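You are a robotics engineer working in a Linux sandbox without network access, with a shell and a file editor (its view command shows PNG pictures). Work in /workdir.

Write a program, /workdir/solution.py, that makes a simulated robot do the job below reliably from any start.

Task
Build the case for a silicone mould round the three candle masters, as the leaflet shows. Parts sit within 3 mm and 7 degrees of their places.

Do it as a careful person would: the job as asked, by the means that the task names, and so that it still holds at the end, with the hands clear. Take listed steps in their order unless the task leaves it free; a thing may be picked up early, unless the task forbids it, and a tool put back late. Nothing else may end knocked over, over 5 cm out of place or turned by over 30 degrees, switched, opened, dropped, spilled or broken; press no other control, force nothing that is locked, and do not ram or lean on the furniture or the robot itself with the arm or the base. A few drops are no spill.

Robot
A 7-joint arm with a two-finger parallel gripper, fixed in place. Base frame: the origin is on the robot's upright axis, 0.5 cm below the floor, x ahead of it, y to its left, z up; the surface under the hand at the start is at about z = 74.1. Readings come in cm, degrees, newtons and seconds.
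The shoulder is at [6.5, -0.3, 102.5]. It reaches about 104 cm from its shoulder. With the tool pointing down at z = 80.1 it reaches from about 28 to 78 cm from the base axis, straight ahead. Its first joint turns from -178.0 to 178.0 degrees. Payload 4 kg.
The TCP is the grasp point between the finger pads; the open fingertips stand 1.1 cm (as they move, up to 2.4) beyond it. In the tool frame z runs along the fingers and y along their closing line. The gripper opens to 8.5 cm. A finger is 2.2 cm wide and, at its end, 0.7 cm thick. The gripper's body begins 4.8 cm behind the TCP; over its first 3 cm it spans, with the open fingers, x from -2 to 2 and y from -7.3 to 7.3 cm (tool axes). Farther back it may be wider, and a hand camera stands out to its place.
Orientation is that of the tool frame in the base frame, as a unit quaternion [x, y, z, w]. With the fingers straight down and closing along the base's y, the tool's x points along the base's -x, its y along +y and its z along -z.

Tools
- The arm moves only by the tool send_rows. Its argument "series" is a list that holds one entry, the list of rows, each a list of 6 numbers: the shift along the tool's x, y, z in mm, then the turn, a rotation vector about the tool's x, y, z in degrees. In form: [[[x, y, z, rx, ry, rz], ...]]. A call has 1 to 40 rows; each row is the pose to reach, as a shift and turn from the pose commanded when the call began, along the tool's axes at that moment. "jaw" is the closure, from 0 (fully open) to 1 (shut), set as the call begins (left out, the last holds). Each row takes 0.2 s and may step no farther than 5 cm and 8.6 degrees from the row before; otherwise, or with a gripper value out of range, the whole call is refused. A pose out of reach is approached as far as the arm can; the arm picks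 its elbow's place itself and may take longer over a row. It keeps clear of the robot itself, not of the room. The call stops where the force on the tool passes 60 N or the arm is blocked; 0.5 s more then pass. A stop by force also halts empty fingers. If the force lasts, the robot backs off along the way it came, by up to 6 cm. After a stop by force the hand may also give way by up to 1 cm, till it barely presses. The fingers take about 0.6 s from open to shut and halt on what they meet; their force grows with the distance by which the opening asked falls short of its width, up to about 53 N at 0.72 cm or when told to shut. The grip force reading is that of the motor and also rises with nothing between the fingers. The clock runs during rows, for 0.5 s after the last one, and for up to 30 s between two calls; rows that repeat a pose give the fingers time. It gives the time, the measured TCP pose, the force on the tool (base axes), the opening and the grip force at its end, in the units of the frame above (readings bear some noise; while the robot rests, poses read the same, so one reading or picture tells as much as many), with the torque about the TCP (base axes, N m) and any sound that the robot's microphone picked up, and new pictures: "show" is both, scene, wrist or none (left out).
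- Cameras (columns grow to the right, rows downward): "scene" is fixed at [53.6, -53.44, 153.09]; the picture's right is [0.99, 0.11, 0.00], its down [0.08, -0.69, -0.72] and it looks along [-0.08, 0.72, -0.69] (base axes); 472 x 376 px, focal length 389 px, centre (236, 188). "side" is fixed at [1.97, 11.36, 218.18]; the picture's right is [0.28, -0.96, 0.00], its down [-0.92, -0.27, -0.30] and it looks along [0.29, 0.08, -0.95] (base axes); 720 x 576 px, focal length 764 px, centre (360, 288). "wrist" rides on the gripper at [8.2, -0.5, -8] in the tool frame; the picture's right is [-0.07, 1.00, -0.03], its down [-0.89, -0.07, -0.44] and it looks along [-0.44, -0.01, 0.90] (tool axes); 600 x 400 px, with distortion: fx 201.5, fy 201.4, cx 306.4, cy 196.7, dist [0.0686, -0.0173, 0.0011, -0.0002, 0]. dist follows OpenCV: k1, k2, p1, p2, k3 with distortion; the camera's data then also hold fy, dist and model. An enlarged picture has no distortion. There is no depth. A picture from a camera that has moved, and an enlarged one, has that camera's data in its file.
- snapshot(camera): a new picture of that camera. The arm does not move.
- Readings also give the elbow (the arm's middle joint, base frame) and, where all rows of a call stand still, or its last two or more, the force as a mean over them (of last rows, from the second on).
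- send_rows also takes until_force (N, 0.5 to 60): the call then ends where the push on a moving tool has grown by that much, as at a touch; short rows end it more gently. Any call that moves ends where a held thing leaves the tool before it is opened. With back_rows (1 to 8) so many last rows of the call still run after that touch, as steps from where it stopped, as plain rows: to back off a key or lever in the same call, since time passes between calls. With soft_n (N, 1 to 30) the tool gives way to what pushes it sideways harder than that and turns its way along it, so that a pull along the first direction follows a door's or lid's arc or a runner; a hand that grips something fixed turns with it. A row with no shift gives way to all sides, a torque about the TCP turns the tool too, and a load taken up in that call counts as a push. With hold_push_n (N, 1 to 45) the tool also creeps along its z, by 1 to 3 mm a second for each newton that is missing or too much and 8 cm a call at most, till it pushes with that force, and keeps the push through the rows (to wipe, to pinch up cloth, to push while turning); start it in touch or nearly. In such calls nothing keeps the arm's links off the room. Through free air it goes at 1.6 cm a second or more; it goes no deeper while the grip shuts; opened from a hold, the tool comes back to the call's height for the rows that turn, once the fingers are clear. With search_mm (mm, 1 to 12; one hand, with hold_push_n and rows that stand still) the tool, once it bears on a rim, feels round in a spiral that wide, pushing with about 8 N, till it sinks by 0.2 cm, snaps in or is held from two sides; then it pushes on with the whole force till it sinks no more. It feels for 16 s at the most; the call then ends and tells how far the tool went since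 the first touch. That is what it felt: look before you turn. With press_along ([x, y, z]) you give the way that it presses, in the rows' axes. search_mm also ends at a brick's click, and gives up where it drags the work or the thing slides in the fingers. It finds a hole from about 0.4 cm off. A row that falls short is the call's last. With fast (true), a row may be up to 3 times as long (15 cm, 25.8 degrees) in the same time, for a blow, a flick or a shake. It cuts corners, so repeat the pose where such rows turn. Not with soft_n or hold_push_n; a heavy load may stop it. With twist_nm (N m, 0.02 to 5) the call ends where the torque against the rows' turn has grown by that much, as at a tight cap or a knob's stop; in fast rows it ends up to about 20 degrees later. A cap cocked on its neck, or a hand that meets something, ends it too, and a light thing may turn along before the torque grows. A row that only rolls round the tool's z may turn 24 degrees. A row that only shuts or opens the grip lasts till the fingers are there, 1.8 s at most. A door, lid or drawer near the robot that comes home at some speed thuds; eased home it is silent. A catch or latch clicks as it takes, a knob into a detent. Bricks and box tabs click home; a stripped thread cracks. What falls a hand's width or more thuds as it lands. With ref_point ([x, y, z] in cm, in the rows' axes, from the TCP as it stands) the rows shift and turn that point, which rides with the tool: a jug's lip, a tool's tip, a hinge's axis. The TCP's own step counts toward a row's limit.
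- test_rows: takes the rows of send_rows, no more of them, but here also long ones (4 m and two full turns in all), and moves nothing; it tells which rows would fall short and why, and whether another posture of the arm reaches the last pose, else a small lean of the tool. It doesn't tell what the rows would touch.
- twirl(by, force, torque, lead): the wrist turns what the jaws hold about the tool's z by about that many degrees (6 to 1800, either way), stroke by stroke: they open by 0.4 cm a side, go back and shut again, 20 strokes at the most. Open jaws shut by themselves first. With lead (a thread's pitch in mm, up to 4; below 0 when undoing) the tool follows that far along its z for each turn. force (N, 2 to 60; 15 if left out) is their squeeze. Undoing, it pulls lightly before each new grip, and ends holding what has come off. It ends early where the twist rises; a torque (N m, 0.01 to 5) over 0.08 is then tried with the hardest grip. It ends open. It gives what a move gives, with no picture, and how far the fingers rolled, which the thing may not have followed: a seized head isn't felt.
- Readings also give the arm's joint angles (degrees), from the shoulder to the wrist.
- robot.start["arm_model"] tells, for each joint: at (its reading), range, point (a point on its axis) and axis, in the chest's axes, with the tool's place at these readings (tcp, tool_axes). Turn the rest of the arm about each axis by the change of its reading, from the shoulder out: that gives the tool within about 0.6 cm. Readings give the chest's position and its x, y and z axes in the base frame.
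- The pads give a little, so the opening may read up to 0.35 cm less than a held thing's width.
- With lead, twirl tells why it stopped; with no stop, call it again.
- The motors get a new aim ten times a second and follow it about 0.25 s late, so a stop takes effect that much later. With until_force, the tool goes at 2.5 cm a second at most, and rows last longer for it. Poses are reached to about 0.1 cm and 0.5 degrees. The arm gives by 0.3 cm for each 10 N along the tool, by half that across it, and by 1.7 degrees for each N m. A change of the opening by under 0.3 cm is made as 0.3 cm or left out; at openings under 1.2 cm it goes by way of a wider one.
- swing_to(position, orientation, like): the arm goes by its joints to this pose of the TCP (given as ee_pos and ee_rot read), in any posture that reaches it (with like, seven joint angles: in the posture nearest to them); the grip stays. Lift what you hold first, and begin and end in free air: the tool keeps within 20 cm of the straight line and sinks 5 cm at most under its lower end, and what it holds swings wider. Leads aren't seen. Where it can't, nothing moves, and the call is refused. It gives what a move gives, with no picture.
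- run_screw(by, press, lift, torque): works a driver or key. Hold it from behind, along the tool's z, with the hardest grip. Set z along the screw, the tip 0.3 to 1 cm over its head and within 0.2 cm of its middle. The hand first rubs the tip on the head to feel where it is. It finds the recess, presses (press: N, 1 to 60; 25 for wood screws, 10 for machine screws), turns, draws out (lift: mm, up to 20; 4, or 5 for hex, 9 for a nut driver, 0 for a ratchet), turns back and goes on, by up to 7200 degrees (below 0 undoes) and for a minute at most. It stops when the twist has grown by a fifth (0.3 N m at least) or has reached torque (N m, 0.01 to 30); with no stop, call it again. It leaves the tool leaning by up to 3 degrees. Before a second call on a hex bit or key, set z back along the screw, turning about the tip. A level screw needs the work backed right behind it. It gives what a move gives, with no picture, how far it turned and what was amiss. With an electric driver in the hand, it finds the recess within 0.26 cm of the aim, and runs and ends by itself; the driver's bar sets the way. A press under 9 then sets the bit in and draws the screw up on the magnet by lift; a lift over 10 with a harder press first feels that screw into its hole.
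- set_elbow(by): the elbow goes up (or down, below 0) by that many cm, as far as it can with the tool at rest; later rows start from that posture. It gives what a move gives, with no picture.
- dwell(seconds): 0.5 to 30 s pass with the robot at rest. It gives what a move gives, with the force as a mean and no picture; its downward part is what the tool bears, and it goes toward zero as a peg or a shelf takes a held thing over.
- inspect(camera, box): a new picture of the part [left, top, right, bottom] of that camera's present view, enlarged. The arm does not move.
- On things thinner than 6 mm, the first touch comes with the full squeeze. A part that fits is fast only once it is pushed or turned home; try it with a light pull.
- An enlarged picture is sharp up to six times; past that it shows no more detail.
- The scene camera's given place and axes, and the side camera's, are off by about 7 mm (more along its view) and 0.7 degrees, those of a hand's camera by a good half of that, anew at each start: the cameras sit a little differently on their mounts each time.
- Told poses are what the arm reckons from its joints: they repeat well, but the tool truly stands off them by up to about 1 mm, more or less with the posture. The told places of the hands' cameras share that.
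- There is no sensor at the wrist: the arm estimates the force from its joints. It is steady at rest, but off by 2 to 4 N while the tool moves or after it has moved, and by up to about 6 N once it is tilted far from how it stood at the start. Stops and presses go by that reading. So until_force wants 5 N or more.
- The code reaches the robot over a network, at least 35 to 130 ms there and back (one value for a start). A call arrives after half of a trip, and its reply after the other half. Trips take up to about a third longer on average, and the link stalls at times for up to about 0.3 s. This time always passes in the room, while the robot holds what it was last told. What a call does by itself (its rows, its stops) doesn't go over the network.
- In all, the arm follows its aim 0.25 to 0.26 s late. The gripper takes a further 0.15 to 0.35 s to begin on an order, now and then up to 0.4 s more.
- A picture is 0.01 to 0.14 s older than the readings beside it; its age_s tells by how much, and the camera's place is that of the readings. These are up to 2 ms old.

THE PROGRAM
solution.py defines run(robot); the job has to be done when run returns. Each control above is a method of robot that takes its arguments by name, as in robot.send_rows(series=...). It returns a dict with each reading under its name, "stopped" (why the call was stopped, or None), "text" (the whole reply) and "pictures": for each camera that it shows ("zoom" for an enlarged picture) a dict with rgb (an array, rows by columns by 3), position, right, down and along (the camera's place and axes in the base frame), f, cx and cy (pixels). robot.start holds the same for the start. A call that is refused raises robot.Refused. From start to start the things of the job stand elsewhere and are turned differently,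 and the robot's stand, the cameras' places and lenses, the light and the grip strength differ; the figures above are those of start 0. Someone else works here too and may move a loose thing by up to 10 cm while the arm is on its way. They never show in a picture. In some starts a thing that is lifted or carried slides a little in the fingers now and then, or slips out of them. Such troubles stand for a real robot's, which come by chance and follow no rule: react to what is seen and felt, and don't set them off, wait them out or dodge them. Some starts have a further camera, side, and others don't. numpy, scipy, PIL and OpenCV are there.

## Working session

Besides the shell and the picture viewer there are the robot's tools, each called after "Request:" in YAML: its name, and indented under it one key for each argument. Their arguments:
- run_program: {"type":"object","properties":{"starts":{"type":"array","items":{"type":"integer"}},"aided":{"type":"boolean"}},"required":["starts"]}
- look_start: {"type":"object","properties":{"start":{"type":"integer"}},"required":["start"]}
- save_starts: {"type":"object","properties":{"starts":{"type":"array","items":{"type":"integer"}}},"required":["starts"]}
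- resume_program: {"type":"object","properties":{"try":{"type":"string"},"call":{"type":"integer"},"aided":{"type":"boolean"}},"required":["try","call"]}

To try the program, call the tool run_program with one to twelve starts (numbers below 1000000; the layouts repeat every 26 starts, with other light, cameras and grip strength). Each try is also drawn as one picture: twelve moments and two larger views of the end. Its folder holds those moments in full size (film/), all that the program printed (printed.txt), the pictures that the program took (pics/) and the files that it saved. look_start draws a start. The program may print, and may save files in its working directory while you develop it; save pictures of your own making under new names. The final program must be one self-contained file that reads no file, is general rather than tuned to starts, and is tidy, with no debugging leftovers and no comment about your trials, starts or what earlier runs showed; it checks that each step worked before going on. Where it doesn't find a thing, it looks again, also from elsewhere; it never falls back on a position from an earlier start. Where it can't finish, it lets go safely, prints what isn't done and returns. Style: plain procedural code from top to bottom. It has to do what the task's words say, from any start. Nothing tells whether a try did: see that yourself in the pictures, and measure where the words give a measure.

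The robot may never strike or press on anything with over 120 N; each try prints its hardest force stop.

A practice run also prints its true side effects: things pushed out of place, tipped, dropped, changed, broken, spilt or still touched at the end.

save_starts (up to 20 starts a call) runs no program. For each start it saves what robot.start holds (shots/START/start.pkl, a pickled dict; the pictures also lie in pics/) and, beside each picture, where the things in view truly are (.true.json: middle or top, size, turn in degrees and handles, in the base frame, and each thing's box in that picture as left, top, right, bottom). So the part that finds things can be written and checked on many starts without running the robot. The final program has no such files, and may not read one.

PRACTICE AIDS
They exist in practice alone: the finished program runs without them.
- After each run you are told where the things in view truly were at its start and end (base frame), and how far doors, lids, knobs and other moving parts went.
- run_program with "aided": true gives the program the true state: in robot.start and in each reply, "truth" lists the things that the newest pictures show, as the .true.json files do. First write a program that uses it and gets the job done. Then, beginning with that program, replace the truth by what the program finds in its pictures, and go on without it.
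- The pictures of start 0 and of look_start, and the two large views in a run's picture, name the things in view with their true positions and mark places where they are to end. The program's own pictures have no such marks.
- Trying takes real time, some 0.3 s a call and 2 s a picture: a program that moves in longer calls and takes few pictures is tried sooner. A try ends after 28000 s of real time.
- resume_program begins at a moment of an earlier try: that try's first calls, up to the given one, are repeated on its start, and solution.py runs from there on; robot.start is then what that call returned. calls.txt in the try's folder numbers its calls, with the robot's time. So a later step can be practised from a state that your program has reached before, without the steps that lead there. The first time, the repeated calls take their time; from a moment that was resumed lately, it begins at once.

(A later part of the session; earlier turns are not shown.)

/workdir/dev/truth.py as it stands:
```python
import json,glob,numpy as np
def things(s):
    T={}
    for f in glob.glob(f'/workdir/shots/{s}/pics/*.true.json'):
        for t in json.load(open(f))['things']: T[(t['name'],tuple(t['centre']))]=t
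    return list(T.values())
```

```bash
cd /workdir && cat src/55_plate.py src/60_find.py
```

```text
# ---------------------------------------------------------------- the plate and the cameras

def table_grid(middle, yaw, z, half=60.0, cell=0.5):
    ticks = np.arange(-half, half + cell / 2, cell)
    x, y = np.meshgrid(ticks, ticks)
    return moved(upright((middle[0], middle[1], z), yaw), np.dstack([x, y, 0 * x]))


def spot_plate(w, picture, middle, half):
    """The grey rectangle of the plate's shape near the middle, at its height: merit, place, yaw and scale."""
    grey, table = [likeness(w, picture, kind) for kind in ("plate", "table")]
    maps = np.dstack([2 * grey - 1, 0.5 + 0.5 * table - 1.5 * grey]) * picture.free[..., None]
    best = (-1.0, None, None, None)
    for yaw in range(0, 180, 3):
        grid = table_grid(middle, yaw, middle[2], half + 22)
        flat = sample(maps, pixels(picture, moved(inv(eye(w, picture)), grid)))
        near = norm(grid - middle, axis=2) < half
        for size in np.geomspace(0.68, 1.45, 20):
            inner = 2 * np.round(np.array([25, 13.5]) * size - 0.5).astype(int) + 1
            outer = inner + 6
            inside, total = [cv2.boxFilter(flat, -1, tuple(k.tolist()), normalize=False) for k in (inner, outer)]
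            merit = near * (inside[..., 0] / inner.prod() + (total - inside)[..., 1] / (outer.prod() - inner.prod())) / 2
            if merit.max() > best[0]:
                best = (merit.max(), grid.reshape(-1, 3)[merit.argmax()], yaw, size)
    return best


def overlook(w, side, z, yaw=-90):
    """A tool pose for a wide view of the table, so many degrees aside of its middle."""
    place = (w.shoulder + 54 * direction(w.ahead + side)) * (1, 1, 0) + (0, 0, z)
    return within_reach(w, hand_pose(place, w.ahead + side + yaw, lean=-yaw / 8))


def find_plate(w):
    """Finds the plate in two views, which give its height and scale. False if it is not seen."""
    scene = w.robot.start["pictures"]["scene"]
    level = w.home[2, 3] - 28
    w.ahead = bearing(w, scene["position"] + scene["along"] * (level - scene["position"][2]) / scene["along"][2])
    for side in (-14, 2, -28, 16, -42, 30):
        if not travel(w, overlook(w, side, level + 34)):
            continue
        picture = take_picture(w)
        guess_colours(w, picture)
        merit, middle, _, _ = spot_plate(w, picture, np.r_[w.tool[:2, 3], level], 35)
        rays = []
        for aside in (0, -14):
            if merit > 0.5 and travel(w, view_pose(w, middle, bearing(w, middle) - 90, 42, lean=6, aside=aside)):
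                picture = take_picture(w)
                merit, middle, yaw, size = spot_plate(w, picture, middle, 8)
                rays.append((eye(w, picture)[:3, 3], middle))
        if len(rays) < 2 or merit < 0.6:
            continue
        (eye_a, middle_a), (eye_b, middle_b) = rays
        depth = np.linalg.lstsq(np.c_[middle_a - eye_a, eye_b - middle_b], eye_b - eye_a, rcond=None)[0][1]
        if 0.7 < size * depth < 1.4:
            w.scale = np.diag([size * depth, size * depth, 1.0, 1.0])
            w.things.clear()
            w.plate = add_thing(w, "plate", upright(eye_b + depth * (middle_b - eye_b) - (0, 0, PLATE_TOP), yaw))
            if calibrate_hand_camera(w):
                return True
    return False


def corners_of(w, thing):
    return moved(solid_pose(w, thing), w.shapes[thing.kind].box)


def fit_plate_and_mount(w, pictures, height_spread, reaches):
    """Refines the plate's pose and scale together with the error of the hand camera's mount."""
    def unpack(v):
        return (w.plate.pose @ upright(v[:3], v[3]), w.scale + np.diag([v[4], v[4], 0, 0]),
                w.mount_error["wrist"] @ frame(v[5:8], v[8:]))

    def place(v):
        pose, scale, error = unpack(v)
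        return [inv(picture.told @ error) @ pose @ scale for picture in pictures]

    result = fit(w, [("plate", picture, []) for picture in pictures], place,
                 (2, 2, height_spread, 5, 0.1, 0.5, 0.5, 0.7, 0.5, 0.5, 0.5), reaches)
    if result.share > 0.55:
        w.plate.pose, w.scale, w.mount_error["wrist"] = unpack(result.values)
    return result.share > 0.55


def touch_plate(w):
    """Takes the plate's height from a light touch between its pegs. False if it is not felt."""
    spot = min(moved(solid_pose(w, w.plate), cuboid((-3, 3), [0], [PLATE_TOP])), key=lambda p: norm(p - w.shoulder))
    contact = hand_pose(spot + (0, 0, fingertip(0)), bearing(w, spot) + 90)
    if not travel(w, within_reach(w, raised(contact, 12))):
        return False
    glide(w, [raised(contact, 1.0)], jaw=1.0, rest=2)
    felt = not glide(w, [raised(contact, -0.9)], speed=0.6, until_force=6)
    error = w.tool[2, 3] - contact[2, 3]
    glide(w, [within_reach(w, raised(contact, 14))])
    set_gap(w, FULL_GAP)
    if felt and abs(error) < 0.6:
        w.plate.pose = raised(w.plate.pose, error)
    return felt and abs(error) < 0.6


def calibrate_hand_camera(w):
    """Measures the plate and the error of the hand camera's mount, from views all round and a touch."""
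    middle = moved(w.plate.pose, (0, 0, PLATE_TOP))
    pictures = []
    for yaw, tilt, lean, aside, height in ((-145, -8, 0, 0, 30), (-90, 0, 22, 0, 30), (-80, 0, 0, -13, 34),
                                           (0, 18, 0, 0, 30), (80, 0, 0, 13, 34), (90, 0, -22, 0, 30),
                                           (145, -8, 0, 0, 30)):
        if travel(w, view_pose(w, middle, bearing(w, middle) + yaw, height, tilt, lean, aside)):
            pictures.append(take_picture(w, corners_of(w, w.plate), 3.0))
    if len(pictures) < 4 or not fit_plate_and_mount(w, pictures, 3.0, (40, 30, 20, 12, 8, 5, 3)):
        return False
    if touch_plate(w):
        fit_plate_and_mount(w, pictures, 0.002, (12, 8, 5, 3, 3))
    measure_colours(w, pictures)
    w.calibrated.append("wrist")
    return True


# ---------------------------------------------------------------- finding the parts

def occupancy(w, kind, pictures, points, unseen=0.0):
    """How well the pictures agree that these points have the colour of this kind of thing."""
    total = count = 0.0
    for picture in pictures:
        spots = pixels(picture, moved(inv(eye(w, picture)), points))
        free = sample(picture.free, spots)
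        total, count = total + free * sample(likeness(w, picture, kind), spots), count + free
    lacking = np.maximum(min(2, len(pictures)) - count, 0)
    return ((total + lacking * np.sqrt(unseen)) / (count + lacking)) ** 2


def propose(w, kind, pictures, middle, half, stance=np.eye(4)):
    """The places and turns near the middle where the kind's shape best fills what has its colour."""
    shape, cell = w.shapes[kind], 0.4
    solid = stance @ w.scale
    box = moved(solid, shape.box)
    levels = box[:, 2].max() * np.array([0.45, 0.7, 0.9] if kind in PANELS else [0.1, 0.45, 0.8])
    grid = table_grid(middle, 0, w.plate.pose[2, 3], half, cell)
    layers = [occupancy(w, kind, pictures, grid + (0, 0, z)) for z in levels]
    yaws = np.arange(0, 180, 4 if np.ptp(box, axis=0)[:2].max() > 7 else 10)
    radius = cell * np.ceil((norm(box[:, :2], axis=1).max() + 2) / cell)
    merits = np.zeros((len(yaws),) + grid.shape[:2], np.float32)
    for (k, yaw), (z, layer) in product(enumerate(yaws), zip(levels, layers)):
        points = moved(inv(solid), table_grid((0, 0), -yaw, z, radius, cell))
        distance = np.maximum(shape.low - points, points - shape.high).max(2)
        inside, ring = ramp(distance, cell / 2, -cell / 2), ramp(np.abs(distance - 1.2), 0.8, 0.6)
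        merits[k] += cv2.filter2D(layer, -1, inside / inside.sum() - ring / ring.sum()) / len(levels)
    best = merits.max(0)
    peaks = np.argwhere((best == ndimage.maximum_filter(best, 9)) & (best > 0.2))
    peaks = sorted(map(tuple, peaks), key=lambda peak: -best[peak])[:25]
    return [upright(grid[peak], yaws[merits[(..., *peak)].argmax()]) @ stance for peak in peaks]


def add_thing(w, kind, pose):
    w.things.append(SimpleNamespace(kind=kind, pose=pose, placed=False))
    return w.things[-1]


def group_of(w, kind):
    """The things that stand together with this one, and their poses from it: a long panel's rack."""
    if kind != "long":
        return [(kind, np.eye(4))]
    shifts = {"long": (0, 0, SLOT_FLOOR), "short": (0, 2 * SLOT_Y, SLOT_FLOOR), "block": (0, SLOT_Y, 0)}
    return [(member, frame(moved(w.scale, shift))) for member, shift in shifts.items()]


def fit_on_table(w, group, pose, pictures, others, reaches=(6, 4, 3)):
    """Refines the place and the turn of a group of things that rests on the table."""
    members = [SimpleNamespace(kind=kind, pose=pose @ offset) for kind, offset in group]
    views = [(picture, inv(eye(w, picture))) for picture in pictures]

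    def unpack(v):
        return upright(pose[:3, 3] + v[:3], v[3]) @ frame(-pose[:3, 3]) @ pose

    sights = [(m.kind, picture, others + [n for n in members if n is not m]) for m in members for picture, _ in views]
    result = fit(w, sights, lambda v: [view @ unpack(v) @ offset @ w.scale for _, offset in group for _, view in views],
                 (1, 1, 0.08, 15), reaches)
    result.pose = unpack(result.values)
    return result


def recognise(w, group, pose, pictures, others):
    """The best fit of the group near a proposed pose, over the turns that its colour leaves open."""
    kind = group[0][0]
    middle = moved(pose @ w.scale, w.shapes[kind].box).mean(0)
    showing = [p for p in pictures if sample(p.free, pixels(p, moved(inv(eye(w, p)), [middle])))[0] > 0.5]
    showing = sorted(showing, key=lambda p: norm(eye(w, p)[:3, 3] - middle) / p.f)[:4] or pictures[:1]
    turns = (0, 180) if len(group) > 1 else (0,) if kind in PANELS + ("tie",) or pose[2, 2] < 0.9 else (0, 30, -30)
    results = [fit_on_table(w, group, pose @ upright((0, 0, 0), turn), showing, others) for turn in turns]
    return max(results, key=lambda result: result.share)


def overlaps(w, kind, pose, others):
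    """Whether a thing at this pose would have its middle in, or right over, one of the others."""
    middle = moved(pose @ w.scale, w.shapes[kind].box).mean(0)
    for thing in others:
        shape, point = w.shapes[thing.kind], moved(inv(solid_pose(w, thing)), middle)
        axes = slice(2 if thing.kind == "plate" else 3)
        if ((point > shape.low - 0.5) & (point < shape.high + 0.5))[axes].all():
            return True
    return False
```

```bash
cd /workdir && cat src/62_leaflet.py src/65_survey.py src/70_plan.py
```

```text
def hunt(merit, span, step, count):
    """The parameters, within the span of zero, that have most merit: a random search that narrows."""
    dice = np.random.default_rng(0)
    trials = dice.uniform(-1, 1, (count, len(span))) * span
    for width in np.geomspace(2, 0.3, 8):
        best = trials[np.argsort(-merit(trials))[:30]]
        trials = np.repeat(best, 30, 0) + dice.normal(size=(900, len(span))) * step * width
        trials = np.vstack([best, trials.clip(np.negative(span), span)])
    return best[0]


def find_leaflet(w, pictures):
    """Finds the white sheet that leans behind the plate. False if it is not seen."""
    marks = [(x, 0.03 * sign, sign) for x, sign in product(np.linspace(-0.45, 0.45, 7), (-1, 1))]
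    marks += [(side * (0.5 - 0.03 * sign), up, sign)
              for side, up, sign in product((-1, 1), (0.04, 0.12, 0.2, 0.3), (-1, 1))]
    across, up, signs = np.array(marks).T
    behind = upright(w.plate.pose[:3, 3], bearing(w, w.plate.pose[:3, 3]) - 90) @ frame((0, 20, 0))

    def merit(trials):
        x, y, yaw, width, lean = trials.T[..., None] + np.reshape((0, 0, 0, 40, 30), (5, 1, 1))
        flat = x + 1j * y + width * (across + 1j * up * np.sin(np.radians(lean))) * np.exp(1j * np.radians(yaw))
        points = np.dstack([flat.real, flat.imag, width * up * np.cos(np.radians(lean))])
        return occupancy(w, "leaflet", pictures, moved(behind, points), 0.5) @ signs / (signs > 0).sum()

    x, y, yaw, width, lean = hunt(merit, (30, 25, 50, 9, 6), (1, 1, 2, 1.5, 2), 60000)
    pose = behind @ upright((x, y, 0), yaw) @ frame(turn=(-30 - lean, 0, 0))

    def unpack(v):
        return pose @ frame(v[:3], v[3:6]) @ np.diag([1 + width / 40 + v[6]] * 3 + [1])

    result = fit(w, [("leaflet", picture, w.things) for picture in pictures],
                 lambda v: [inv(eye(w, picture)) @ unpack(v) for picture in pictures],
                 (1, 1, 1, 3, 2, 2, 0.05), (14, 10, 6, 4))
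    if result.share < 0.6:
        return False
    w.leaflet = add_thing(w, "leaflet", unpack(result.values))
    return True


def read_order(w, pictures):
    """The masters from left to right in the leaflet's view from above, or None."""
    points = cuboid(np.arange(10.5, 18.5, 0.1), [0], np.arange(4, 9.5, 0.1))
    columns = {}
    for kind in MASTERS:
        ink = occupancy(w, kind, pictures, moved(w.leaflet.pose, points)).reshape(80, -1)
        patch = ndimage.uniform_filter(ink, 11)
        if patch.max() < 0.2:
            return None
        columns[kind] = patch.max(1).argmax()
    return sorted(MASTERS, key=columns.get)


# ---------------------------------------------------------------- the survey of the table

def things_of(w, *kinds):
    return [thing for thing in w.things if thing.kind in kinds]


def all_but(w, *things):
    return [other for other in w.things if not any(other is thing for thing in things)]


def find_kind(w, kind, pictures):
    """Adds the things of this kind that the pictures show. True once all of them are known."""
    group = group_of(w, kind)
    proposals = propose(w, kind, pictures, w.plate.pose[:3, 3], 76) if len(things_of(w, kind)) < COUNTS[kind] else []
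    for pose in proposals:
        if len(things_of(w, kind)) < COUNTS[kind] and not overlaps(w, kind, pose, w.things):
            result = recognise(w, group, pose, pictures, w.things)
            on_edge, in_view = [count.reshape(len(group), -1).sum(1) for count in (result.on_edge, result.in_view)]
            if result.share > 0.66 and (on_edge > 0.45 * np.maximum(in_view, 80)).all():
                for member, offset in group:
                    add_thing(w, member, result.pose @ offset)
    return len(things_of(w, kind)) == COUNTS[kind]


def measure_heights(w, pictures):
    """Fits the kit's upright scale to the posts and masters. The top of the plate stays where it is."""
    things = things_of(w, "post", *MASTERS)
    pairs = list(product(range(len(things)), pictures))

    def place(v):
        stretch = frame((0, 0, -PLATE_TOP * v[-1])) @ (w.scale + np.diag([0, 0, v[-1], 0]))
        poses = [t.pose @ upright((x, y, 0), yaw) @ stretch for t, (x, y, yaw) in zip(things, v[:-1].reshape(-1, 3))]
        return [inv(eye(w, picture)) @ poses[k] for k, picture in pairs]

    values = fit(w, [(things[k].kind, picture, all_but(w, things[k])) for k, picture in pairs], place,
                 (0.3, 0.3, 5) * len(things) + (0.15,), (10, 7, 5, 3, 3)).values
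    for thing, (x, y, yaw) in zip(things, values[:-1].reshape(-1, 3)):
        thing.pose = thing.pose @ upright((x, y, 0), yaw)
    for thing in w.things:
        thing.pose = raised(thing.pose, -PLATE_TOP * values[-1])
    w.scale[2, 2] += values[-1]


def survey(w):
    """Looks over the table, from further sides while something is missing. True if all is found."""
    w.overview = []
    for yaw, sides, height in ((-90, range(-62, 44, 15), 31), (90, range(-40, 51, 15), 33),
                               (-120, range(-60, 49, 12), 29)):
        for side in sides:
            if travel(w, overlook(w, side, w.plate.pose[2, 3] + height, yaw)):
                w.overview.append(take_picture(w))
        found = [bool(things_of(w, "leaflet")) or find_leaflet(w, w.overview)]
        found += [find_kind(w, kind, w.overview) for kind in MASTERS + ("post",)]
        if things_of(w, "post"):
            measure_heights(w, w.overview)
        if all([found[0]] + [find_kind(w, kind, w.overview) for kind in COUNTS if kind != "short"]):
            return True
    return False


def calibrate_scene_camera(w):
    """Measures the error of the fixed camera's mount from the plate and the parts around it."""
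    things = [w.plate] + things_of(w, "post", "tie", *MASTERS)
    close = take_picture(w, corners_of(w, w.plate), 5.0, "scene")
    pictures = [close] + [take_picture(w, corners_of(w, thing), 4.0, "scene") for thing in things[1:]]
    _, spots, normals = outline(w.shapes["plate"], close, inv(close.told) @ solid_pose(w, w.plate))
    grey = likeness(w, close, "plate")

    def merit(shifts):
        return sum(np.sign(-k) * sample(grey, spots + k * normals + shifts[:, None]).mean(1) for k in (-8, -3, 3, 8))

    right, down = np.degrees(hunt(merit, (0.06 * close.f,) * 2, (2, 2), 2000) / close.f)
    error = frame(turn=(down, -right, 0))
    for count, reaches in ((1, (12, 8, 5)), (len(things), (20, 14, 10, 6, 4, 3))):
        pairs = list(zip(things, pictures))[:count]
        result = fit(w, [(thing.kind, picture, all_but(w, thing)) for thing, picture in pairs],
                     lambda v: [inv(p.told @ error @ frame(v[:3], v[3:])) @ solid_pose(w, t) for t, p in pairs],
                     (0.7, 0.7, 1.2, 0.7, 0.7, 0.7), reaches)
        error = error @ frame(result.values[:3], result.values[3:])
    if result.share > 0.6:
        w.mount_error["scene"] = error
        w.calibrated.append("scene")


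# ---------------------------------------------------------------- choosing grasps

def width_of(w, kind):
    return 2 * w.shapes[kind].high[1] * w.scale[1, 1]


def turns_of(kind):
    """The turns about its upright axis that leave a part looking the same."""
    return [upright((0, 0, 0), yaw) for yaw in range(0, 360, 90 if kind in MASTERS + ("post",) else 180)]


def grips(w, kind):
    """The ways to hold a part, best first: their costs, and the part's pose in the tool frame."""
    half_length, _, top = moved(w.scale, w.shapes[kind].high)
    surface, width = moved(w.scale, w.shapes[kind].skin), width_of(w, kind)
    shares = (0,) if kind in MASTERS + ("post",) else (0, -0.25, 0.25, -0.5, 0.5, -0.7, 0.7)
    options = []
    for tilt, share, shallow in product((-45, -30, -15, -7, 0, 5, 10, 17, 25, 33, 40, 47, 55), shares, (0, 1) if kind in PANELS + ("post",) else (0,)):
        sine = np.sin(np.radians(tilt))
        if kind == "post":
            contact, bite = (0, 0, top - 3.2), 0.3 if shallow else 1.6
        elif kind in PANELS:
            contact, bite = (share * half_length, 0, top - 1.0), 0.3 if shallow else 1.0
        else:
            contact, bite = (share * half_length + sine, 0, 0.25 + 0.9 * abs(sine)), 0.0
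        grip = inv(hand_pose(contact, 0, tilt) @ frame((0, 0, bite - fingertip(width))))
        if box_clearance(hand_boxes(width)[[3, 7, 8, 9, 10, 11, 12]], moved(grip, surface)) > 0.3:
            options.append((abs(tilt) / (12 if tilt > 0 else 8) + 5 * abs(share) + 4 * shallow, grip))
    return sorted(options, key=lambda option: option[0])


def way_up(w, tool, foot, straight):
    """Poses from the tool's, straight up by so much, then on till a part's foot is over all other parts."""
    rise = w.plate.pose[2, 3] + (SOCKET_FLOOR + POST_TOP) * w.scale[2, 2] + 2.5 - foot
    return [tool, raised(tool, straight), within_reach(w, raised(tool, max(rise, straight)))]


def way_cost(w, way, gap, cloud):
    """What speaks against the open hand taking this way; infinite if it cannot."""
    postures = [posture(w, pose) for pose in way]
    if any(joints is None for joints in postures):
        return np.inf
    corners = np.array([moved(way[0], cuboid(*box.T)) for box in hand_boxes(gap)])
    heights = corners[..., 2].min(1) - w.plate.pose[2, 3]
    if heights.min() < -0.1 or heights[8:].min() < 1.0:
        return np.inf
    poses = [between(a, b, share) for a, b in zip(way, way[1:]) for share in (0, 0.3, 0.6)]
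    clearance = min(hand_clearance(pose, gap, cloud) for pose in poses)
    if clearance < 0.15:
        return np.inf
    return 1.0 / clearance + abs(postures[0][6]) / 400 + max(0, 25 - postures[1][3]) / 10


def best_hold(w, kind, pose, grip, straight, cloud, leans=(0,)):
    """The best way for the hand to hold a part at this pose by this grip."""
    best = SimpleNamespace(cost=np.inf)
    pads = frame((0, 0, fingertip(width_of(w, kind)) - 0.8))
    for lean, play, turn in product(leans, (2.0, 0.9), turns_of(kind)):
        penalty = abs(lean) + (2.0 - play) / 2
        if penalty < best.cost:
            tool = pose @ turn @ inv(grip) @ pads @ frame(turn=(lean, 0, 0)) @ inv(pads)
            way, gap = way_up(w, tool, pose[2, 3], straight), width_of(w, kind) + play
            cost = penalty + way_cost(w, way, gap, cloud)
            if cost < best.cost:
                best = SimpleNamespace(cost=cost, way=way, gap=gap, turn=turn)
    return best


def plan_move(w, part, goals, straight):
    """The best grip for taking the part to one of the goals, with the holds at both ends; or None."""
    cloud, best = obstacles(w, part), None
    in_slot = part.kind in PANELS
    leans = (0, 2, -2, 4, -4, 6, -6, 9, -9) if in_slot else (0,)
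    for cost, grip in grips(w, part.kind):
        if best and cost + 0.7 > best.cost:
            break
        pick = best_hold(w, part.kind, part.pose, grip, 2.2 if in_slot else 0.5, cloud, leans)
        for goal in goals:
            if cost + pick.cost < (best.cost if best else np.inf):
                put = best_hold(w, part.kind, goal, grip, straight, cloud)
                if cost + pick.cost + put.cost < (best.cost if best else np.inf):
                    best = SimpleNamespace(cost=cost + pick.cost + put.cost, grip=grip, pick=pick, put=put, goal=goal)
    return best


def seats(w, order):
    """The places of the parts in the leaflet's steps: kind, pose on the plate, and the height where it engages."""
    steps = [[(kind, (k - 1) * PEG_PITCH, 0, 0, PLATE_TOP, PEG_TOP) for k, kind in enumerate(order)],
             [("post", x, y, 0, SOCKET_FLOOR, PLATE_TOP) for x, y in product((-POST_X, POST_X), (-POST_Y, POST_Y))]]
    pins = SOCKET_FLOOR + POST_TOP
    steps += [[("long", 0, y, 0, PLATE_TOP, pins) for y in (-POST_Y, POST_Y)],
              [("short", x, 0, 90, PLATE_TOP, pins) for x in (-POST_X, POST_X)],
              [("tie", x, 0, 90, SOCKET_FLOOR + POST_SHOULDER, pins) for x in (-POST_X, POST_X)]]
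    return [[SimpleNamespace(kind=kind, offset=upright(moved(w.scale, (x, y, z)), yaw), part=None,
                             depth=(top - z) * w.scale[2, 2]) for kind, x, y, yaw, z, top in step] for step in steps]
```

```bash
cd /workdir && cat src/75_handle.py src/90_run.py dev/h0.py dev/h1.py dev/rec.py dev/lib.py dev/mk.sh
```

```text
# ---------------------------------------------------------------- looking again

def look_at(w, thing, margin=2.0):
    """Enlarged pictures of a thing from the calibrated cameras."""
    return [take_picture(w, corners_of(w, thing), margin, camera) for camera in w.calibrated]


def confirm(w, part):
    """Measures a resting part from where the hand is. False if it is not about where it was."""
    spread = np.abs(part.pose[:3, :3]).T @ [(0.5, 0.4), (0.5, 0.4), (0.06, 5)]
    result = fit_pose(w, part.kind, part.pose, look_at(w, part), all_but(w, part), spread.T.ravel(), (16, 10, 6, 4))
    LOG('confirm', result.values, result.on_edge, result.in_view)
    if result.share > 0.65:
        part.pose = result.pose
    return result.share > 0.65


def relocate(w, part):
    """Looks for a part round the place where it was last known. False if it is not seen."""
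    middle = np.r_[part.pose[:2, 3], w.plate.pose[2, 3]]
    set_gap(w, FULL_GAP)
    pictures = []
    for yaw, tilt, lean, aside in ((-90, 0, 0, -14), (-90, 12, 10, 10), (-90, -25, 0, 0)):
        if travel(w, view_pose(w, middle, bearing(w, middle) + yaw, 30, tilt, lean, aside)):
            pictures.append(take_picture(w, middle + brick(15, 15, 0, 5)))
    pictures.append(take_picture(w, middle + brick(15, 15, 0, 5), 0, "scene"))
    others = all_but(w, part)
    stance = group_of(w, "long")[0][1] if part.kind in PANELS else np.eye(4)
    for pose in propose(w, part.kind, pictures, middle, 20, stance):
        if not overlaps(w, part.kind, pose, others):
            result = recognise(w, [(part.kind, np.eye(4))], pose, pictures, others)
            LOG('relocate', result.pose[:3, 3], result.share)
            if result.share > 0.66:
                part.pose = result.pose
                return True
    return False


# ---------------------------------------------------------------- handling

def holding(w):
    return w.held is not None and abs(w.gap + 0.08 - width_of(w, w.held.kind)) < 0.25 and w.reply["gripper_force"] > 10


def let_go(w, gap):
    """Opens the fingers so far and draws the hand up, clear of the parts."""
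    w.held = None
    set_gap(w, gap)
    glide(w, way_up(w, w.aim, moved(w.aim, (0, 0, fingertip(0)))[2], 3.5)[1:])
    set_gap(w, FULL_GAP)


def grasp(w, part, plan):
    """Takes the part and lifts it. False if it is not in the hand then."""
    down, lifted, high = plan.pick.way
    set_gap(w, plan.pick.gap)
    if glide(w, [high, lifted, down], until_force=12):
        set_gap(w, 0)
        w.held, w.grip = part, plan.grip
        if holding(w) and glide(w, [lifted, high], speed=8) and holding(w):
            return True
    LOG('grasp failed', w.reply["stopped"], w.gap, w.tool[2, 3] - down[2, 3])
    return False


def measure_hold(w, base):
    """Measures the held part, and the thing that is to take it as the hand sees it. Gives that one's pose."""
    part, others = w.held, all_but(w, w.held)
    seen = fit_pose(w, base.kind, base.pose, [take_picture(w, corners_of(w, base), 1.0)], all_but(w, base),
                    (0.1, 0.1, 0.04, 0.02, 0.02, 0.2), (6, 4, 3))
    pictures = look_at(w, part, 1.0)
    for picture in pictures[1:]:
        picture.told = seen.pose @ inv(base.pose) @ picture.told
    spread = np.array([0.06, 0.06, 0.06, 0.4, 0.5, 0.7])
    firm = fit_pose(w, part.kind, w.tool @ w.grip, pictures, others, spread, (8, 5, 4))
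    slid = fit_pose(w, part.kind, w.tool @ w.grip, pictures, others, spread * (10, 1, 10, 1, 10, 1), (40, 28, 18, 12, 8, 5, 4))
    LOG('hold', seen.values[[0,1,2,5]], firm.values, firm.on_edge, firm.in_view, slid.values, slid.on_edge, slid.in_view)
    result = slid if slid.share > firm.share + 0.07 else firm
    w.grip = inv(w.tool) @ result.pose
    return seen.pose


def insert(w, seat, plan):
    offset = seat.offset @ plan.put.turn
    goal = w.plate.pose @ offset
    if not travel(w, plan.put.way[2]) or not holding(w):
        return False
    for attempt in range(4):
        for k in range(3):
            hover = raised(goal, seat.depth + 0.8) @ inv(w.grip)
            glide(w, [hover], speed=8)
            if not holding(w):
                return False
            goal = measure_hold(w, w.plate) @ offset
            if norm((raised(goal, seat.depth + 0.8) @ inv(w.grip) - hover)[:3, 3]) < 0.25:
                break
        glide(w, [raised(goal, seat.depth + 0.4) @ inv(w.grip)], speed=3)
        ok = glide(w, [raised(goal, -0.6) @ inv(w.grip)], speed=2.0, until_force=7)
        error = inv(goal) @ w.tool @ w.grip
        LOG('down', w.reply["stopped"][:30] if not ok else '', error[:3, 3], turn_of(error), w.reply["force"], w.reply["torque"])
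        if error[2, 3] < 0.25:
            break
    part = w.held
    let_go(w, plan.put.gap)
    part.pose = w.plate.pose @ offset
    result = fit_pose(w, part.kind, part.pose, look_at(w, part), all_but(w, part), (0.2, 0.2, 0.4, 2, 2, 3), (16, 10, 6, 4))
    LOG('check', result.values, result.on_edge, result.in_view)
    return True


def fill(w, seat):
    part = [p for p in things_of(w, seat.kind) if not p.placed][0]
    goal = w.plate.pose @ seat.offset
    for attempt in range(4):
        plan = plan_move(w, part, [goal], seat.depth + 0.8)
        if not plan or not travel(w, plan.pick.way[2]):
            LOG('noplan', bool(plan))
            break
        if confirm(w, part):
            plan = plan_move(w, part, [goal], seat.depth + 0.8) or plan
            travel(w, plan.pick.way[2]) if norm(turn_of(inv(w.aim) @ plan.pick.way[2])) > 20 else 0
            if grasp(w, part, plan) and insert(w, seat, plan):
                break
            LOG('LOST', w.reply["stopped"], w.gap)
            let_go(w, plan.pick.gap)
        if not relocate(w, part):
            LOG('not found')
            break
    part.placed = True


def make_world(robot):
    """All that the program knows of the robot and the table."""
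    start = robot.start
    w = SimpleNamespace(robot=robot, shapes=make_shapes(), things=[], held=None, grip=None, scale=np.eye(4),
                        mount_error={"wrist": np.eye(4), "scene": np.eye(4)}, calibrated=[])
    note(w, start)
    w.aim = w.home = w.tool
    w.mount = inv(w.tool) @ told_pose(start["pictures"]["wrist"])
    first, second = start["arm_model"]["point"][:2]
    w.shoulder = start["chest position"] + np.r_[first[:2], second[2]] @ np.array(start["chest axes"])
    return w



np.set_printoptions(precision=2,suppress=True,linewidth=250)
LOGF=open('log.txt','w')
def LOG(*a): print('[%d]'%len(ROB.log),*[round(x,2) if isinstance(x,float) else x for x in a],file=LOGF,flush=True)
def dump(w,name='w.pkl',pics=()):
    d={k:v for k,v in vars(w).items() if k not in('robot','shapes','overview')}
    d['robot']=SimpleNamespace(start=w.robot.start)
    pickle.dump(d,open(name,'wb'))
KNOWN=[]
def spy(w):
    for c in ('side','scene'):
        if c in w.robot.start['pictures']: break
    T=w.robot.snapshot(camera=c).get('truth') or []
    T=T['things'] if isinstance(T,dict) else T
    for t in T:
        if not any(k['name']==t['name'] and norm(np.subtract(k['centre'],t['centre']))<.25 for k in KNOWN):
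            KNOWN.append(t); LOG('TRUTH',t['name'],t['centre'],t['yaw'],t['tilt'],'z0 %.1f'%(t['foot_top_z'][0]-w.plate.pose[2,3]))

np.set_printoptions(precision=2,suppress=True,linewidth=250)
LOGF=open('log.txt','w')
def LOG(*a): print('[%d]'%len(ROB.log),*[round(x,2) if isinstance(x,float) else x for x in a],file=LOGF,flush=True)
def dump(w,name='w.pkl',pics=()):
    d={k:v for k,v in vars(w).items() if k not in('robot','shapes','overview')}
    d['robot']=SimpleNamespace(start=w.robot.start)
    pickle.dump(d,open(name,'wb'))
KNOWN=[]
def spy(w):
    for c in ('side','scene'):
        if c in w.robot.start['pictures']: break
    T=w.robot.snapshot(camera=c).get('truth') or []
    T=T['things'] if isinstance(T,dict) else T
    for t in T:
        if not any(k['name']==t['name'] and norm(np.subtract(k['centre'],t['centre']))<.25 for k in KNOWN):
            KNOWN.append(t); LOG('TRUTH',t['name'],t['centre'],t['yaw'],t['tilt'],'z0 %.1f'%(t['foot_top_z'][0]-w.plate.pose[2,3]))
def run(robot):
    global ROB,relocate
    ROB=robot=Rec(robot)
    T=robot.start.get('truth') or []; KNOWN.extend(T['things'] if isinstance(T,dict) else T)
    rl=relocate
    def relocate(w,p): r=rl(w,p); spy(w); return r
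    try:
        w=make_world(robot)
        print(find_plate(w),survey(w)); calibrate_scene_camera(w); LOG(w.calibrated,w.plate.pose[:3,3],np.diag(w.scale))
        if w.plate.pose[:3,0]@w.leaflet.pose[:3,0]<0: w.plate.pose=w.plate.pose@upright((0,0,0),180)
        dump(w,'w0.pkl')
        for step in seats(w,MASTERS):
            for seat in step:
                LOG('==',seat.kind,w.reply['time_s'])
                fill(w,seat)
    finally: robot.save(); dump(w)

# ---- development harness: records every call
import pickle, time, traceback
class Rec:
    def __init__(s, robot):
        s.r=robot; s.start=robot.start; s.Refused=robot.Refused; s.log=[]
    def __getattr__(s,n):
        def f(**k):
            try: r=getattr(s.r,n)(**k)
            except s.Refused as e:
                s.log.append((n,k,str(e))); print('REFUSED',n,e); raise
            q=dict(r); q['pictures']={c:{**p,'rgb':None} for c,p in r.get('pictures',{}).items()}
            s.log.append((n,k,q)); return r
        return f
    def save(s): pickle.dump((s.start,s.log),open('log.pkl','wb'))
import sys,glob,pickle,time; sys.path.insert(0,'/workdir/dev')
from mont import mont
for _f in sorted(glob.glob('/workdir/src/*.py')): exec(compile(open(_f).read(),_f,'exec'))
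np.set_printoptions(precision=2,suppress=True,linewidth=170)
SH=make_shapes()
def sets(only=None):
    for k,(w,P,T) in sorted(pickle.load(open('/workdir/dev/sets.pkl','rb')).items()):
        if only and k not in only: continue
        w.shapes=SH
        for p in P: p.rgb=cv2.GaussianBlur(p.raw.astype(np.float32),(0,0),0.8); p.free=p.free.astype(np.float32)
        yield k,w,P,T
        for p in P: p.rgb=None; p.maps={}; p.free=None
KIND={'mould':'plate','corner':'post','panel':'block'}
def kind_of(t): n=t['name'].split()[0]; return KIND.get(n,n)
def true_thing(t):
    k=kind_of(t); return SimpleNamespace(kind=k,pose=upright([*t['centre'][:2],t['foot_top_z'][0]],t['yaw']+(90 if k=='tie' else 0)),placed=False)
def draw(w,p,things,im=None,col=(0,255,0)):
    im=np.clip(p.rgb[:,:,::-1],0,255).astype('uint8').copy() if im is None else im
    for t in things:
        for q in outline(w.shapes[t.kind],p,inv(eye(w,p))@solid_pose(w,t))[1]:
            if 0<=q[0]<im.shape[1]-1 and 0<=q[1]<im.shape[0]-1: im[int(round(q[1])),int(round(q[0]))]=col
    return im
def load(d,upto=None):
    """pictures of a run, without running it: list of (call index, camera, shot, tool reply)"""
    d=d if '/' in d else '/workdir/runs/'+d
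    start,log=pickle.load(open(d+'/log.pkl','rb')); files=sorted(glob.glob(d+'/pics/*_zoom.png'),key=lambda f:int(f.split('/')[-1].split('_')[0]))
    w=SimpleNamespace(**pickle.load(open(d+'/w.pkl','rb'))); w.shapes=SH; w.held=None
    out=[];last=start;j=0
    for i,(n,k,r) in enumerate(log):
        if isinstance(r,str): continue
        if n=='inspect': out.append((i,k['camera'],r['pictures']['zoom'],files[j] if j<len(files) else None,last)); j+=1
        elif 'ee_pos' in r: last=r
    def pic(j):
        i,c,shot,f,last=out[j]; note(w,last); raw=cv2.imread(f)[:,:,::-1]
        p=make_picture(w,c,{**shot,'rgb':raw}); p.raw=raw; p.tool=w.tool; p.gap=w.gap; p.call=i; return p
    return w,pic,out,log
#!/bin/bash
cd /workdir; cat src/*.py "$@" > solution.py; python3 -m py_compile solution.py && wc -l solution.py
```

View /workdir/start0/pics/000_side.png

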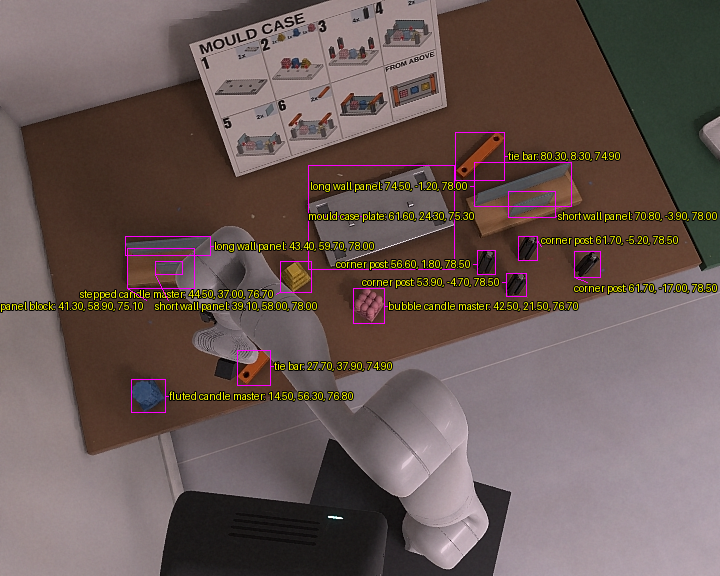

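```bash
cd /workdir && ls runs | tail -12; ls runs/013_start0 | head -20; cat runs/013_start0/log.txt | cut -c1-220 | head -70; cat dev/h3.py dev/ev.py dev/t3.py; nproc; free -g
```

```text
010_start4
011_start6
012_start0
012_start4
013_start0
013_start1
013_start4
013_start9
014_start1
014_start11
014_start22
014_start5
calls.txt
film
film.png
log.pkl
log.txt
pics
printed.txt
solution.py
w.pkl
w0.pkl
[51] ['wrist', 'scene'] [61.61 24.38 74.04] [1.05 1.05 1.04 1.  ]
[51] == bubble 76.8
[54] confirm [-0.02  0.02 -0.    0.04  0.01  0.25] [133 126] [140 131]
[63] hold [-0.01 -0.09 -0.   -0.01] [-0.06  0.01  0.01 -0.14 -0.15 -0.24] [91 44] [96 44] [-0.05  0.01  0.01 -0.17 -0.46 -0.19] [91 44] [96 44]
[65] down stopped in row 5: the force on [0.02 0.03 0.05] [0.04 0.03 0.1 ] [1.3, -0.6, 1.6] [0.02, 0.36, 0.02]
[70] check [-0.01  0.03  0.06  0.    0.25  0.2 ] [139 132] [143 134]
[70] == fluted 120.0
[73] confirm [ 0.   -0.01  0.01 -0.08 -0.05 -0.35] [ 93 126] [110 126]
[82] hold [-0.   -0.03 -0.01 -0.  ] [ 0.09 -0.04 -0.07 -0.07  0.17 -0.34] [58 19] [88 45] [-0.08 -0.   -0.43 -0.03 -0.68 -0.03] [79 45] [91 45]
[86] hold [ 0.   -0.03  0.    0.01] [-0.    0.   -0.    0.01  0.01  0.02] [76 45] [91 45] [-0.    0.   -0.    0.01  0.03  0.02] [77 45] [91 45]
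[88] down stopped in row 5: the force on [-0.01  0.01 -0.01] [ 0.03 -0.26 -0.05] [0.6, -1.0, 0.3] [0.11, 0.05, 0.02]
[93] check [ 0.02  0.01  0.07 -0.03  0.19 -0.17] [ 94 114] [109 122]
[93] == stepped 151.9
[96] confirm [-0.02  0.    0.03  0.09 -0.09 -0.31] [ 99 122] [ 99 122]
[105] hold [-0.05 -0.02 -0.01 -0.03] [ 0.13 -0.   -0.09  0.01  0.26  0.03] [50 26] [119  48] [-0.06 -0.01 -0.46 -0.05 -0.42 -0.24] [105  55] [117  55]
[109] hold [-0.05  0.   -0.01 -0.03] [ 0.01  0.    0.01 -0.01  0.04 -0.11] [106  55] [118  55] [ 0.01  0.01  0.03 -0.04  0.51 -0.22] [105  53] [118  53]
[111] down stopped in row 5: the force on [ 0.02 -0.03  0.14] [ 0.04  0.18 -0.36] [0.6, -0.5, 0.7] [-0.03, 0.12, -0.07]
[116] check [-0.03  0.02  0.1  -0.12  0.24  0.05] [100 119] [105 120]
[116] == post 187.5
[119] confirm [-0.02 -0.03  0.03  0.01 -0.05  1.04] [174 162] [188 169]
[128] hold [ 0.02 -0.05 -0.03  0.01] [-0.06 -0.02  0.03 -0.11 -0.33 -0.14] [91 77] [99 80] [-0.06 -0.02  0.04 -0.17 -0.31 -0.1 ] [91 78] [98 80]
[130] down stopped in row 5: the force on [0.02 0.04 0.09] [ 0.25  0.04 -0.04] [1.4, -2.9, 2.5] [0.31, 0.33, -0.04]
[135] check [ 0.08  0.08  0.24  0.53 -0.52 -0.15] [168 121] [188 129]
[135] == post 219.6
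[138] confirm [-0.04 -0.03  0.02 -0.01 -0.03  1.38] [167 167] [188 172]
[147] hold [-0.03 -0.11 -0.02 -0.09] [-0.07 -0.01  0.03 -0.04 -0.28 -0.13] [93 62] [98 64] [-0.08 -0.01 -0.01 -0.04 -0.59 -0.03] [92 61] [98 64]
[149] down stopped in row 5: the force on [0.01 0.03 0.09] [ 0.21  0.12 -0.17] [0.7, -1.7, 0.1] [0.13, 0.09, 0.01]
[154] check [ 0.04  0.08  0.24  0.55 -0.42 -0.54] [169 111] [189 117]
[154] == post 249.5
[157] confirm [-0.02  0.03  0.03 -0.04 -0.02  0.79] [198 162] [218 169]
[166] hold [-0.06 -0.02  0.   -0.01] [-0.07 -0.    0.03 -0.08 -0.36 -0.13] [89 97] [97 97] [-0.09 -0.01  0.05 -0.17 -0.15 -0.07] [91 96] [97 97]
[168] down stopped in row 5: the force on [0.04 0.02 0.1 ] [ 0.06 -0.28 -0.26] [1.3, -0.9, 0.7] [0.02, 0.31, 0.07]
[173] check [ 0.1   0.11  0.26  0.57 -0.72 -0.3 ] [170 138] [188 141]
[173] == post 277.8
[176] confirm [ 0.02 -0.    0.03 -0.08 -0.09 -0.12] [197 168] [217 179]
[185] hold [-0.05 -0.05 -0.   -0.  ] [-0.04 -0.    0.05 -0.11 -0.17 -0.28] [93 79] [98 96] [-0.04 -0.01  0.05 -0.13 -0.19 -0.26] [91 82] [99 95]
[187] down stopped in row 5: the force on [-0.    0.01  0.08] [0.22 0.08 0.2 ] [-0.2, -0.9, 1.5] [0.13, 0.05, 0.16]
[192] check [ 0.18  0.14  0.23  0.76 -1.01  0.47] [163 128] [188 135]
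[192] == long 308.0
[195] confirm [-0.01  0.04  0.02 -0.02  0.09  0.03] [144 148] [150 148]
[204] hold [-0.02  0.    0.01  0.01] [ 0.04  0.01  0.13  0.44  0.1  -0.21] [117 150] [131 182] [ 0.05 -0.03  0.21  0.42  0.39 -0.04] [116 159] [131 182]
[206] down stopped in row 23: the force o [0.04 0.03 0.08] [-0.07 -0.16  0.11] [-0.8, -1.0, 1.0] [0.06, 0.02, -0.1]
[211] check [-0.    0.07  0.03  0.45  0.03  0.09] [167 146] [180 147]
[211] == long 342.7
[214] confirm [-0.04  0.05  0.02 -0.18 -0.04  0.06] [148 148] [150 148]
[223] hold [-0.05  0.   -0.   -0.03] [ 0.07  0.01 -0.02  0.09  0.05 -0.08] [119 190] [132 192] [ 0.09 -0.   -0.01  0.07 -0.04 -0.07] [120 191] [132 192]
[225] down stopped in row 23: the force o [-0.01  0.01  0.08] [0.19 0.1  0.08] [2.2, -1.7, 0.8] [0.2, 0.26, -0.01]
[230] check [-0.    0.04  0.03  0.07 -0.07  0.06] [177  77] [180  77]
[230] == short 384.6
[233] confirm [-0.   -0.01 -0.03 -0.16 -0.01  0.07] [127 127] [127 127]
[242] hold [-0.01 -0.05 -0.01 -0.01] [ 0.    0.01  0.05  0.02 -0.13 -0.16] [100 155] [105 155] [ 0.    0.01  0.07 -0.01 -0.21 -0.14] [100 155] [105 155]
[244] down stopped in row 23: the force o [0.04 0.04 0.01] [ 0.16 -0.06 -0.18] [-0.6, -0.9, 2.8] [0.13, 0.07, -0.15]
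[249] check [-0.    0.06 -0.03  0.1  -0.    0.07] [80 36] [81 36]
[249] == short 417.1
[252] confirm [ 0.04  0.03 -0.03 -0.09  0.05 -0.05] [121 125] [127 125]
[261] hold [-0.07 -0.    0.    0.01] [-0.01  0.02  0.09 -0.   -0.02 -0.15] [105 138] [105 147] [-0.02  0.01  0.14 -0.09 -0.05 -0.06] [104 122] [105 147]
[263] down stopped in row 23: the force o [0.04 0.03 0.05] [ 0.03  0.09 -0.19] [0.6, -1.0, 1.5] [0.11, 0.25, 0.05]
[268] check [-0.    0.13 -0.04  0.52  0.19  0.17] [77 84] [80 89]
[268] == tie 450.7
[271] confirm [ 0.04  0.   -0.    0.04  0.06 -0.04] [152 156] [156 156]
[276] LOST the held thing left the tool; the commanded pose is now the measured one 0.0
[287] relocate [27.94 38.5  74.07] 0.99
[288] TRUTH corner post [51.4, 30.0, 79.3] -54.0 0 z0 0.9
[288] TRUTH corner post [59.5, 35.8, 79.3] -54.0 0 z0 0.9
[288] TRUTH corner post [63.7, 13.0, 79.3] -54.0 0 z0 0.9
[288] TRUTH corner post [71.8, 18.8, 79.3] 36.0 0 z0 0.9
[288] TRUTH bubble candle master [57.9, 29.5, 78.4] 36.0 0 z0 1.7
[288] TRUTH fluted candle master [61.6, 24.3, 78.4] -144.0 0 z0 1.7
[288] TRUTH stepped candle master [65.3, 19.3, 78.4] -144.0 0 z0 1.7
[288] TRUTH long wall panel [65.7, 27.3, 79.1] -54.0 0 z0 1.7
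def run(robot):
    global ROB
    ROB=robot=Rec(robot); KNOWN.extend(robot.start.get('truth') or []); drops=[]
    try:
        w=make_world(robot)
        print(find_plate(w),survey(w)); calibrate_scene_camera(w); LOG(w.calibrated)
        dump(w,'w0.pkl'); rng=np.random.default_rng(int(w.plate.pose[0,3]*100))
        L,S=things_of(w,'long'),things_of(w,'short')
        for part in [L[0],S[1],L[1],S[0]]+things_of(w,'post')[:3]+things_of(w,*MASTERS)+things_of(w,'tie')[:1]:
            plan=plan_move(w,part,[raised(part.pose,0)@frame((0,0,0))],0.5) or plan_move(w,part,[w.plate.pose@frame((0,0,3))],0.5)
            if not plan or not travel(w,plan.pick.way[2]) or not confirm(w,part): LOG('skip',part.kind); continue
            down,lifted,high=plan.pick.way
            set_gap(w,plan.pick.gap); glide(w,[lifted,down]); set_gap(w,0)
            f=rng.uniform(.2,1); mid=between(lifted,high,f)
            if part.kind in MASTERS+('tie',): mid=high@frame(turn=(rng.choice([-1,1])*48,0,0)); mid=within_reach(w,mid)
            glide(w,[lifted,high if part.kind in MASTERS+('tie',) else mid,mid])
            glide(w,[frame((*rng.normal(0,.3,2),0))@mid],rest=5,jaw=1-(width_of(w,part.kind)+.5)/FULL_GAP)
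            glide(w,[high]); set_gap(w,FULL_GAP)
            middle=np.r_[part.pose[:2,3],w.plate.pose[2,3]]; n=len(robot.log)
            for yaw,tilt,lean,aside in((-90,0,-8,-17),(-90,32,0,0),(-90,10,22,12),(-90,-22,0,0)):
                if travel(w,view_pose(w,middle,bearing(w,middle)+yaw,30,tilt,lean,aside)): take_picture(w,middle+lathed([(16,0),(16,4)]),0)
            take_picture(w,middle+lathed([(16,0),(16,4)]),0,'scene')
            LOG('drop',part.kind,'%.1f'%(mid[2,3]-down[2,3]),part.pose[:2,3]); drops.append((part.kind,part.pose,n,len(robot.log))); spy(w)
    finally: robot.save(); dump(w); pickle.dump(drops,open('drops.pkl','wb'))
import sys,pickle,numpy as np
for d in sys.argv[1:]:
    start,log=pickle.load(open(d+'/log.pkl','rb')); K=list(start.get('truth',[])); last=start; print(d)
    for i,(n,k,r) in enumerate(log):
        if isinstance(r,str): continue
        if 'ee_pos' in r: last=r
        for t in r.get('truth') or []:
            same=[q for q in K if q['name']==t['name']]
            if not any(np.linalg.norm(np.subtract(q['centre'],t['centre']))<.4 for q in same):
                K.append(t); pl=[q for q in K if 'plate' in q['name']][-1]
                dd=np.linalg.norm(np.subtract(last['ee_pos'],t['centre'])); z=t['foot_top_z'][0]-pl['foot_top_z'][0]
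                if same and z<.66 and not('block' in t['name'] and len(same)<2) or t['tilt']>8 and last['gripper_force']<10: print(' ',i,n,last['time_s'],t['name'],t['centre'],t['yaw'],'tilt',t['tilt'],'z %.1f'%z,'moved %.1f'%min(np.linalg.norm(np.subtract(q['centre'],t['centre'])) for q in same),'hand dist %.0f'%dd)
from lib import *
from truth import things
for k in range(26):
    T=things(k); st=pickle.load(open(f'shots/{k}/start.pkl','rb')); w=make_world(SimpleNamespace(start=st))
    pl=[t for t in T if 'plate' in t['name']][0]; s=pl['size'][0]/25; h=[t for t in T if 'post' in t['name']][0]['size'][2]/8.5
    w.scale=np.diag([s,s,h,1]); w.things=[t for t in map(true_thing,T) if t.kind not in('block','leaflet')]; w.plate=things_of(w,'plate')[0]
    for l in things_of(w,'long'): add_thing(w,'block',l.pose@frame((0,2.2*s,-.57*h)))
    if w.plate.pose[:3,0]@direction(bearing(w,w.plate.pose[:3,3])-90)<0: w.plate.pose=w.plate.pose@upright((0,0,0),180)
    out='%2d'%k; t0=time.time()
    for step in seats(w,MASTERS):
        for seat in step:
            goal=w.plate.pose@seat.offset
            plans=[(plan_move(w,p,[goal],seat.depth+.8),p) for p in things_of(w,seat.kind) if not p.placed]
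            if not plans: out+=' %s:?'%seat.kind[:2]; continue
            pl,p=min(plans,key=lambda a:a[0].cost if a[0] else 1e9)
            if pl is None: out+=' %s:NONE(%d,%d)'%(seat.kind[:2],norm((p.pose[:3,3]-w.shoulder)[:2]),norm((goal[:3,3]-w.shoulder)[:2]))
            else:
                g=inv(pl.grip); tilt=np.degrees(np.arcsin(g[0,2])); lean=np.degrees(np.arcsin(pl.pick.way[0][2,1]))
                out+=' %s%.0f'%(seat.kind[:2],pl.cost)+('t%.0f'%tilt if abs(tilt)>1 else '')+('x%.0f'%g[0,3] if abs(g[0,3])>1 else '')+('L%.0f'%lean if abs(lean)>1 else '')
            p.pose=goal; p.placed=True
    print(out,'%.0fs'%(time.time()-t0))
2
               total        used        free      shared  buff/cache   available
Mem:               3           0           3           0           0           3
Swap:              0           0           0
```

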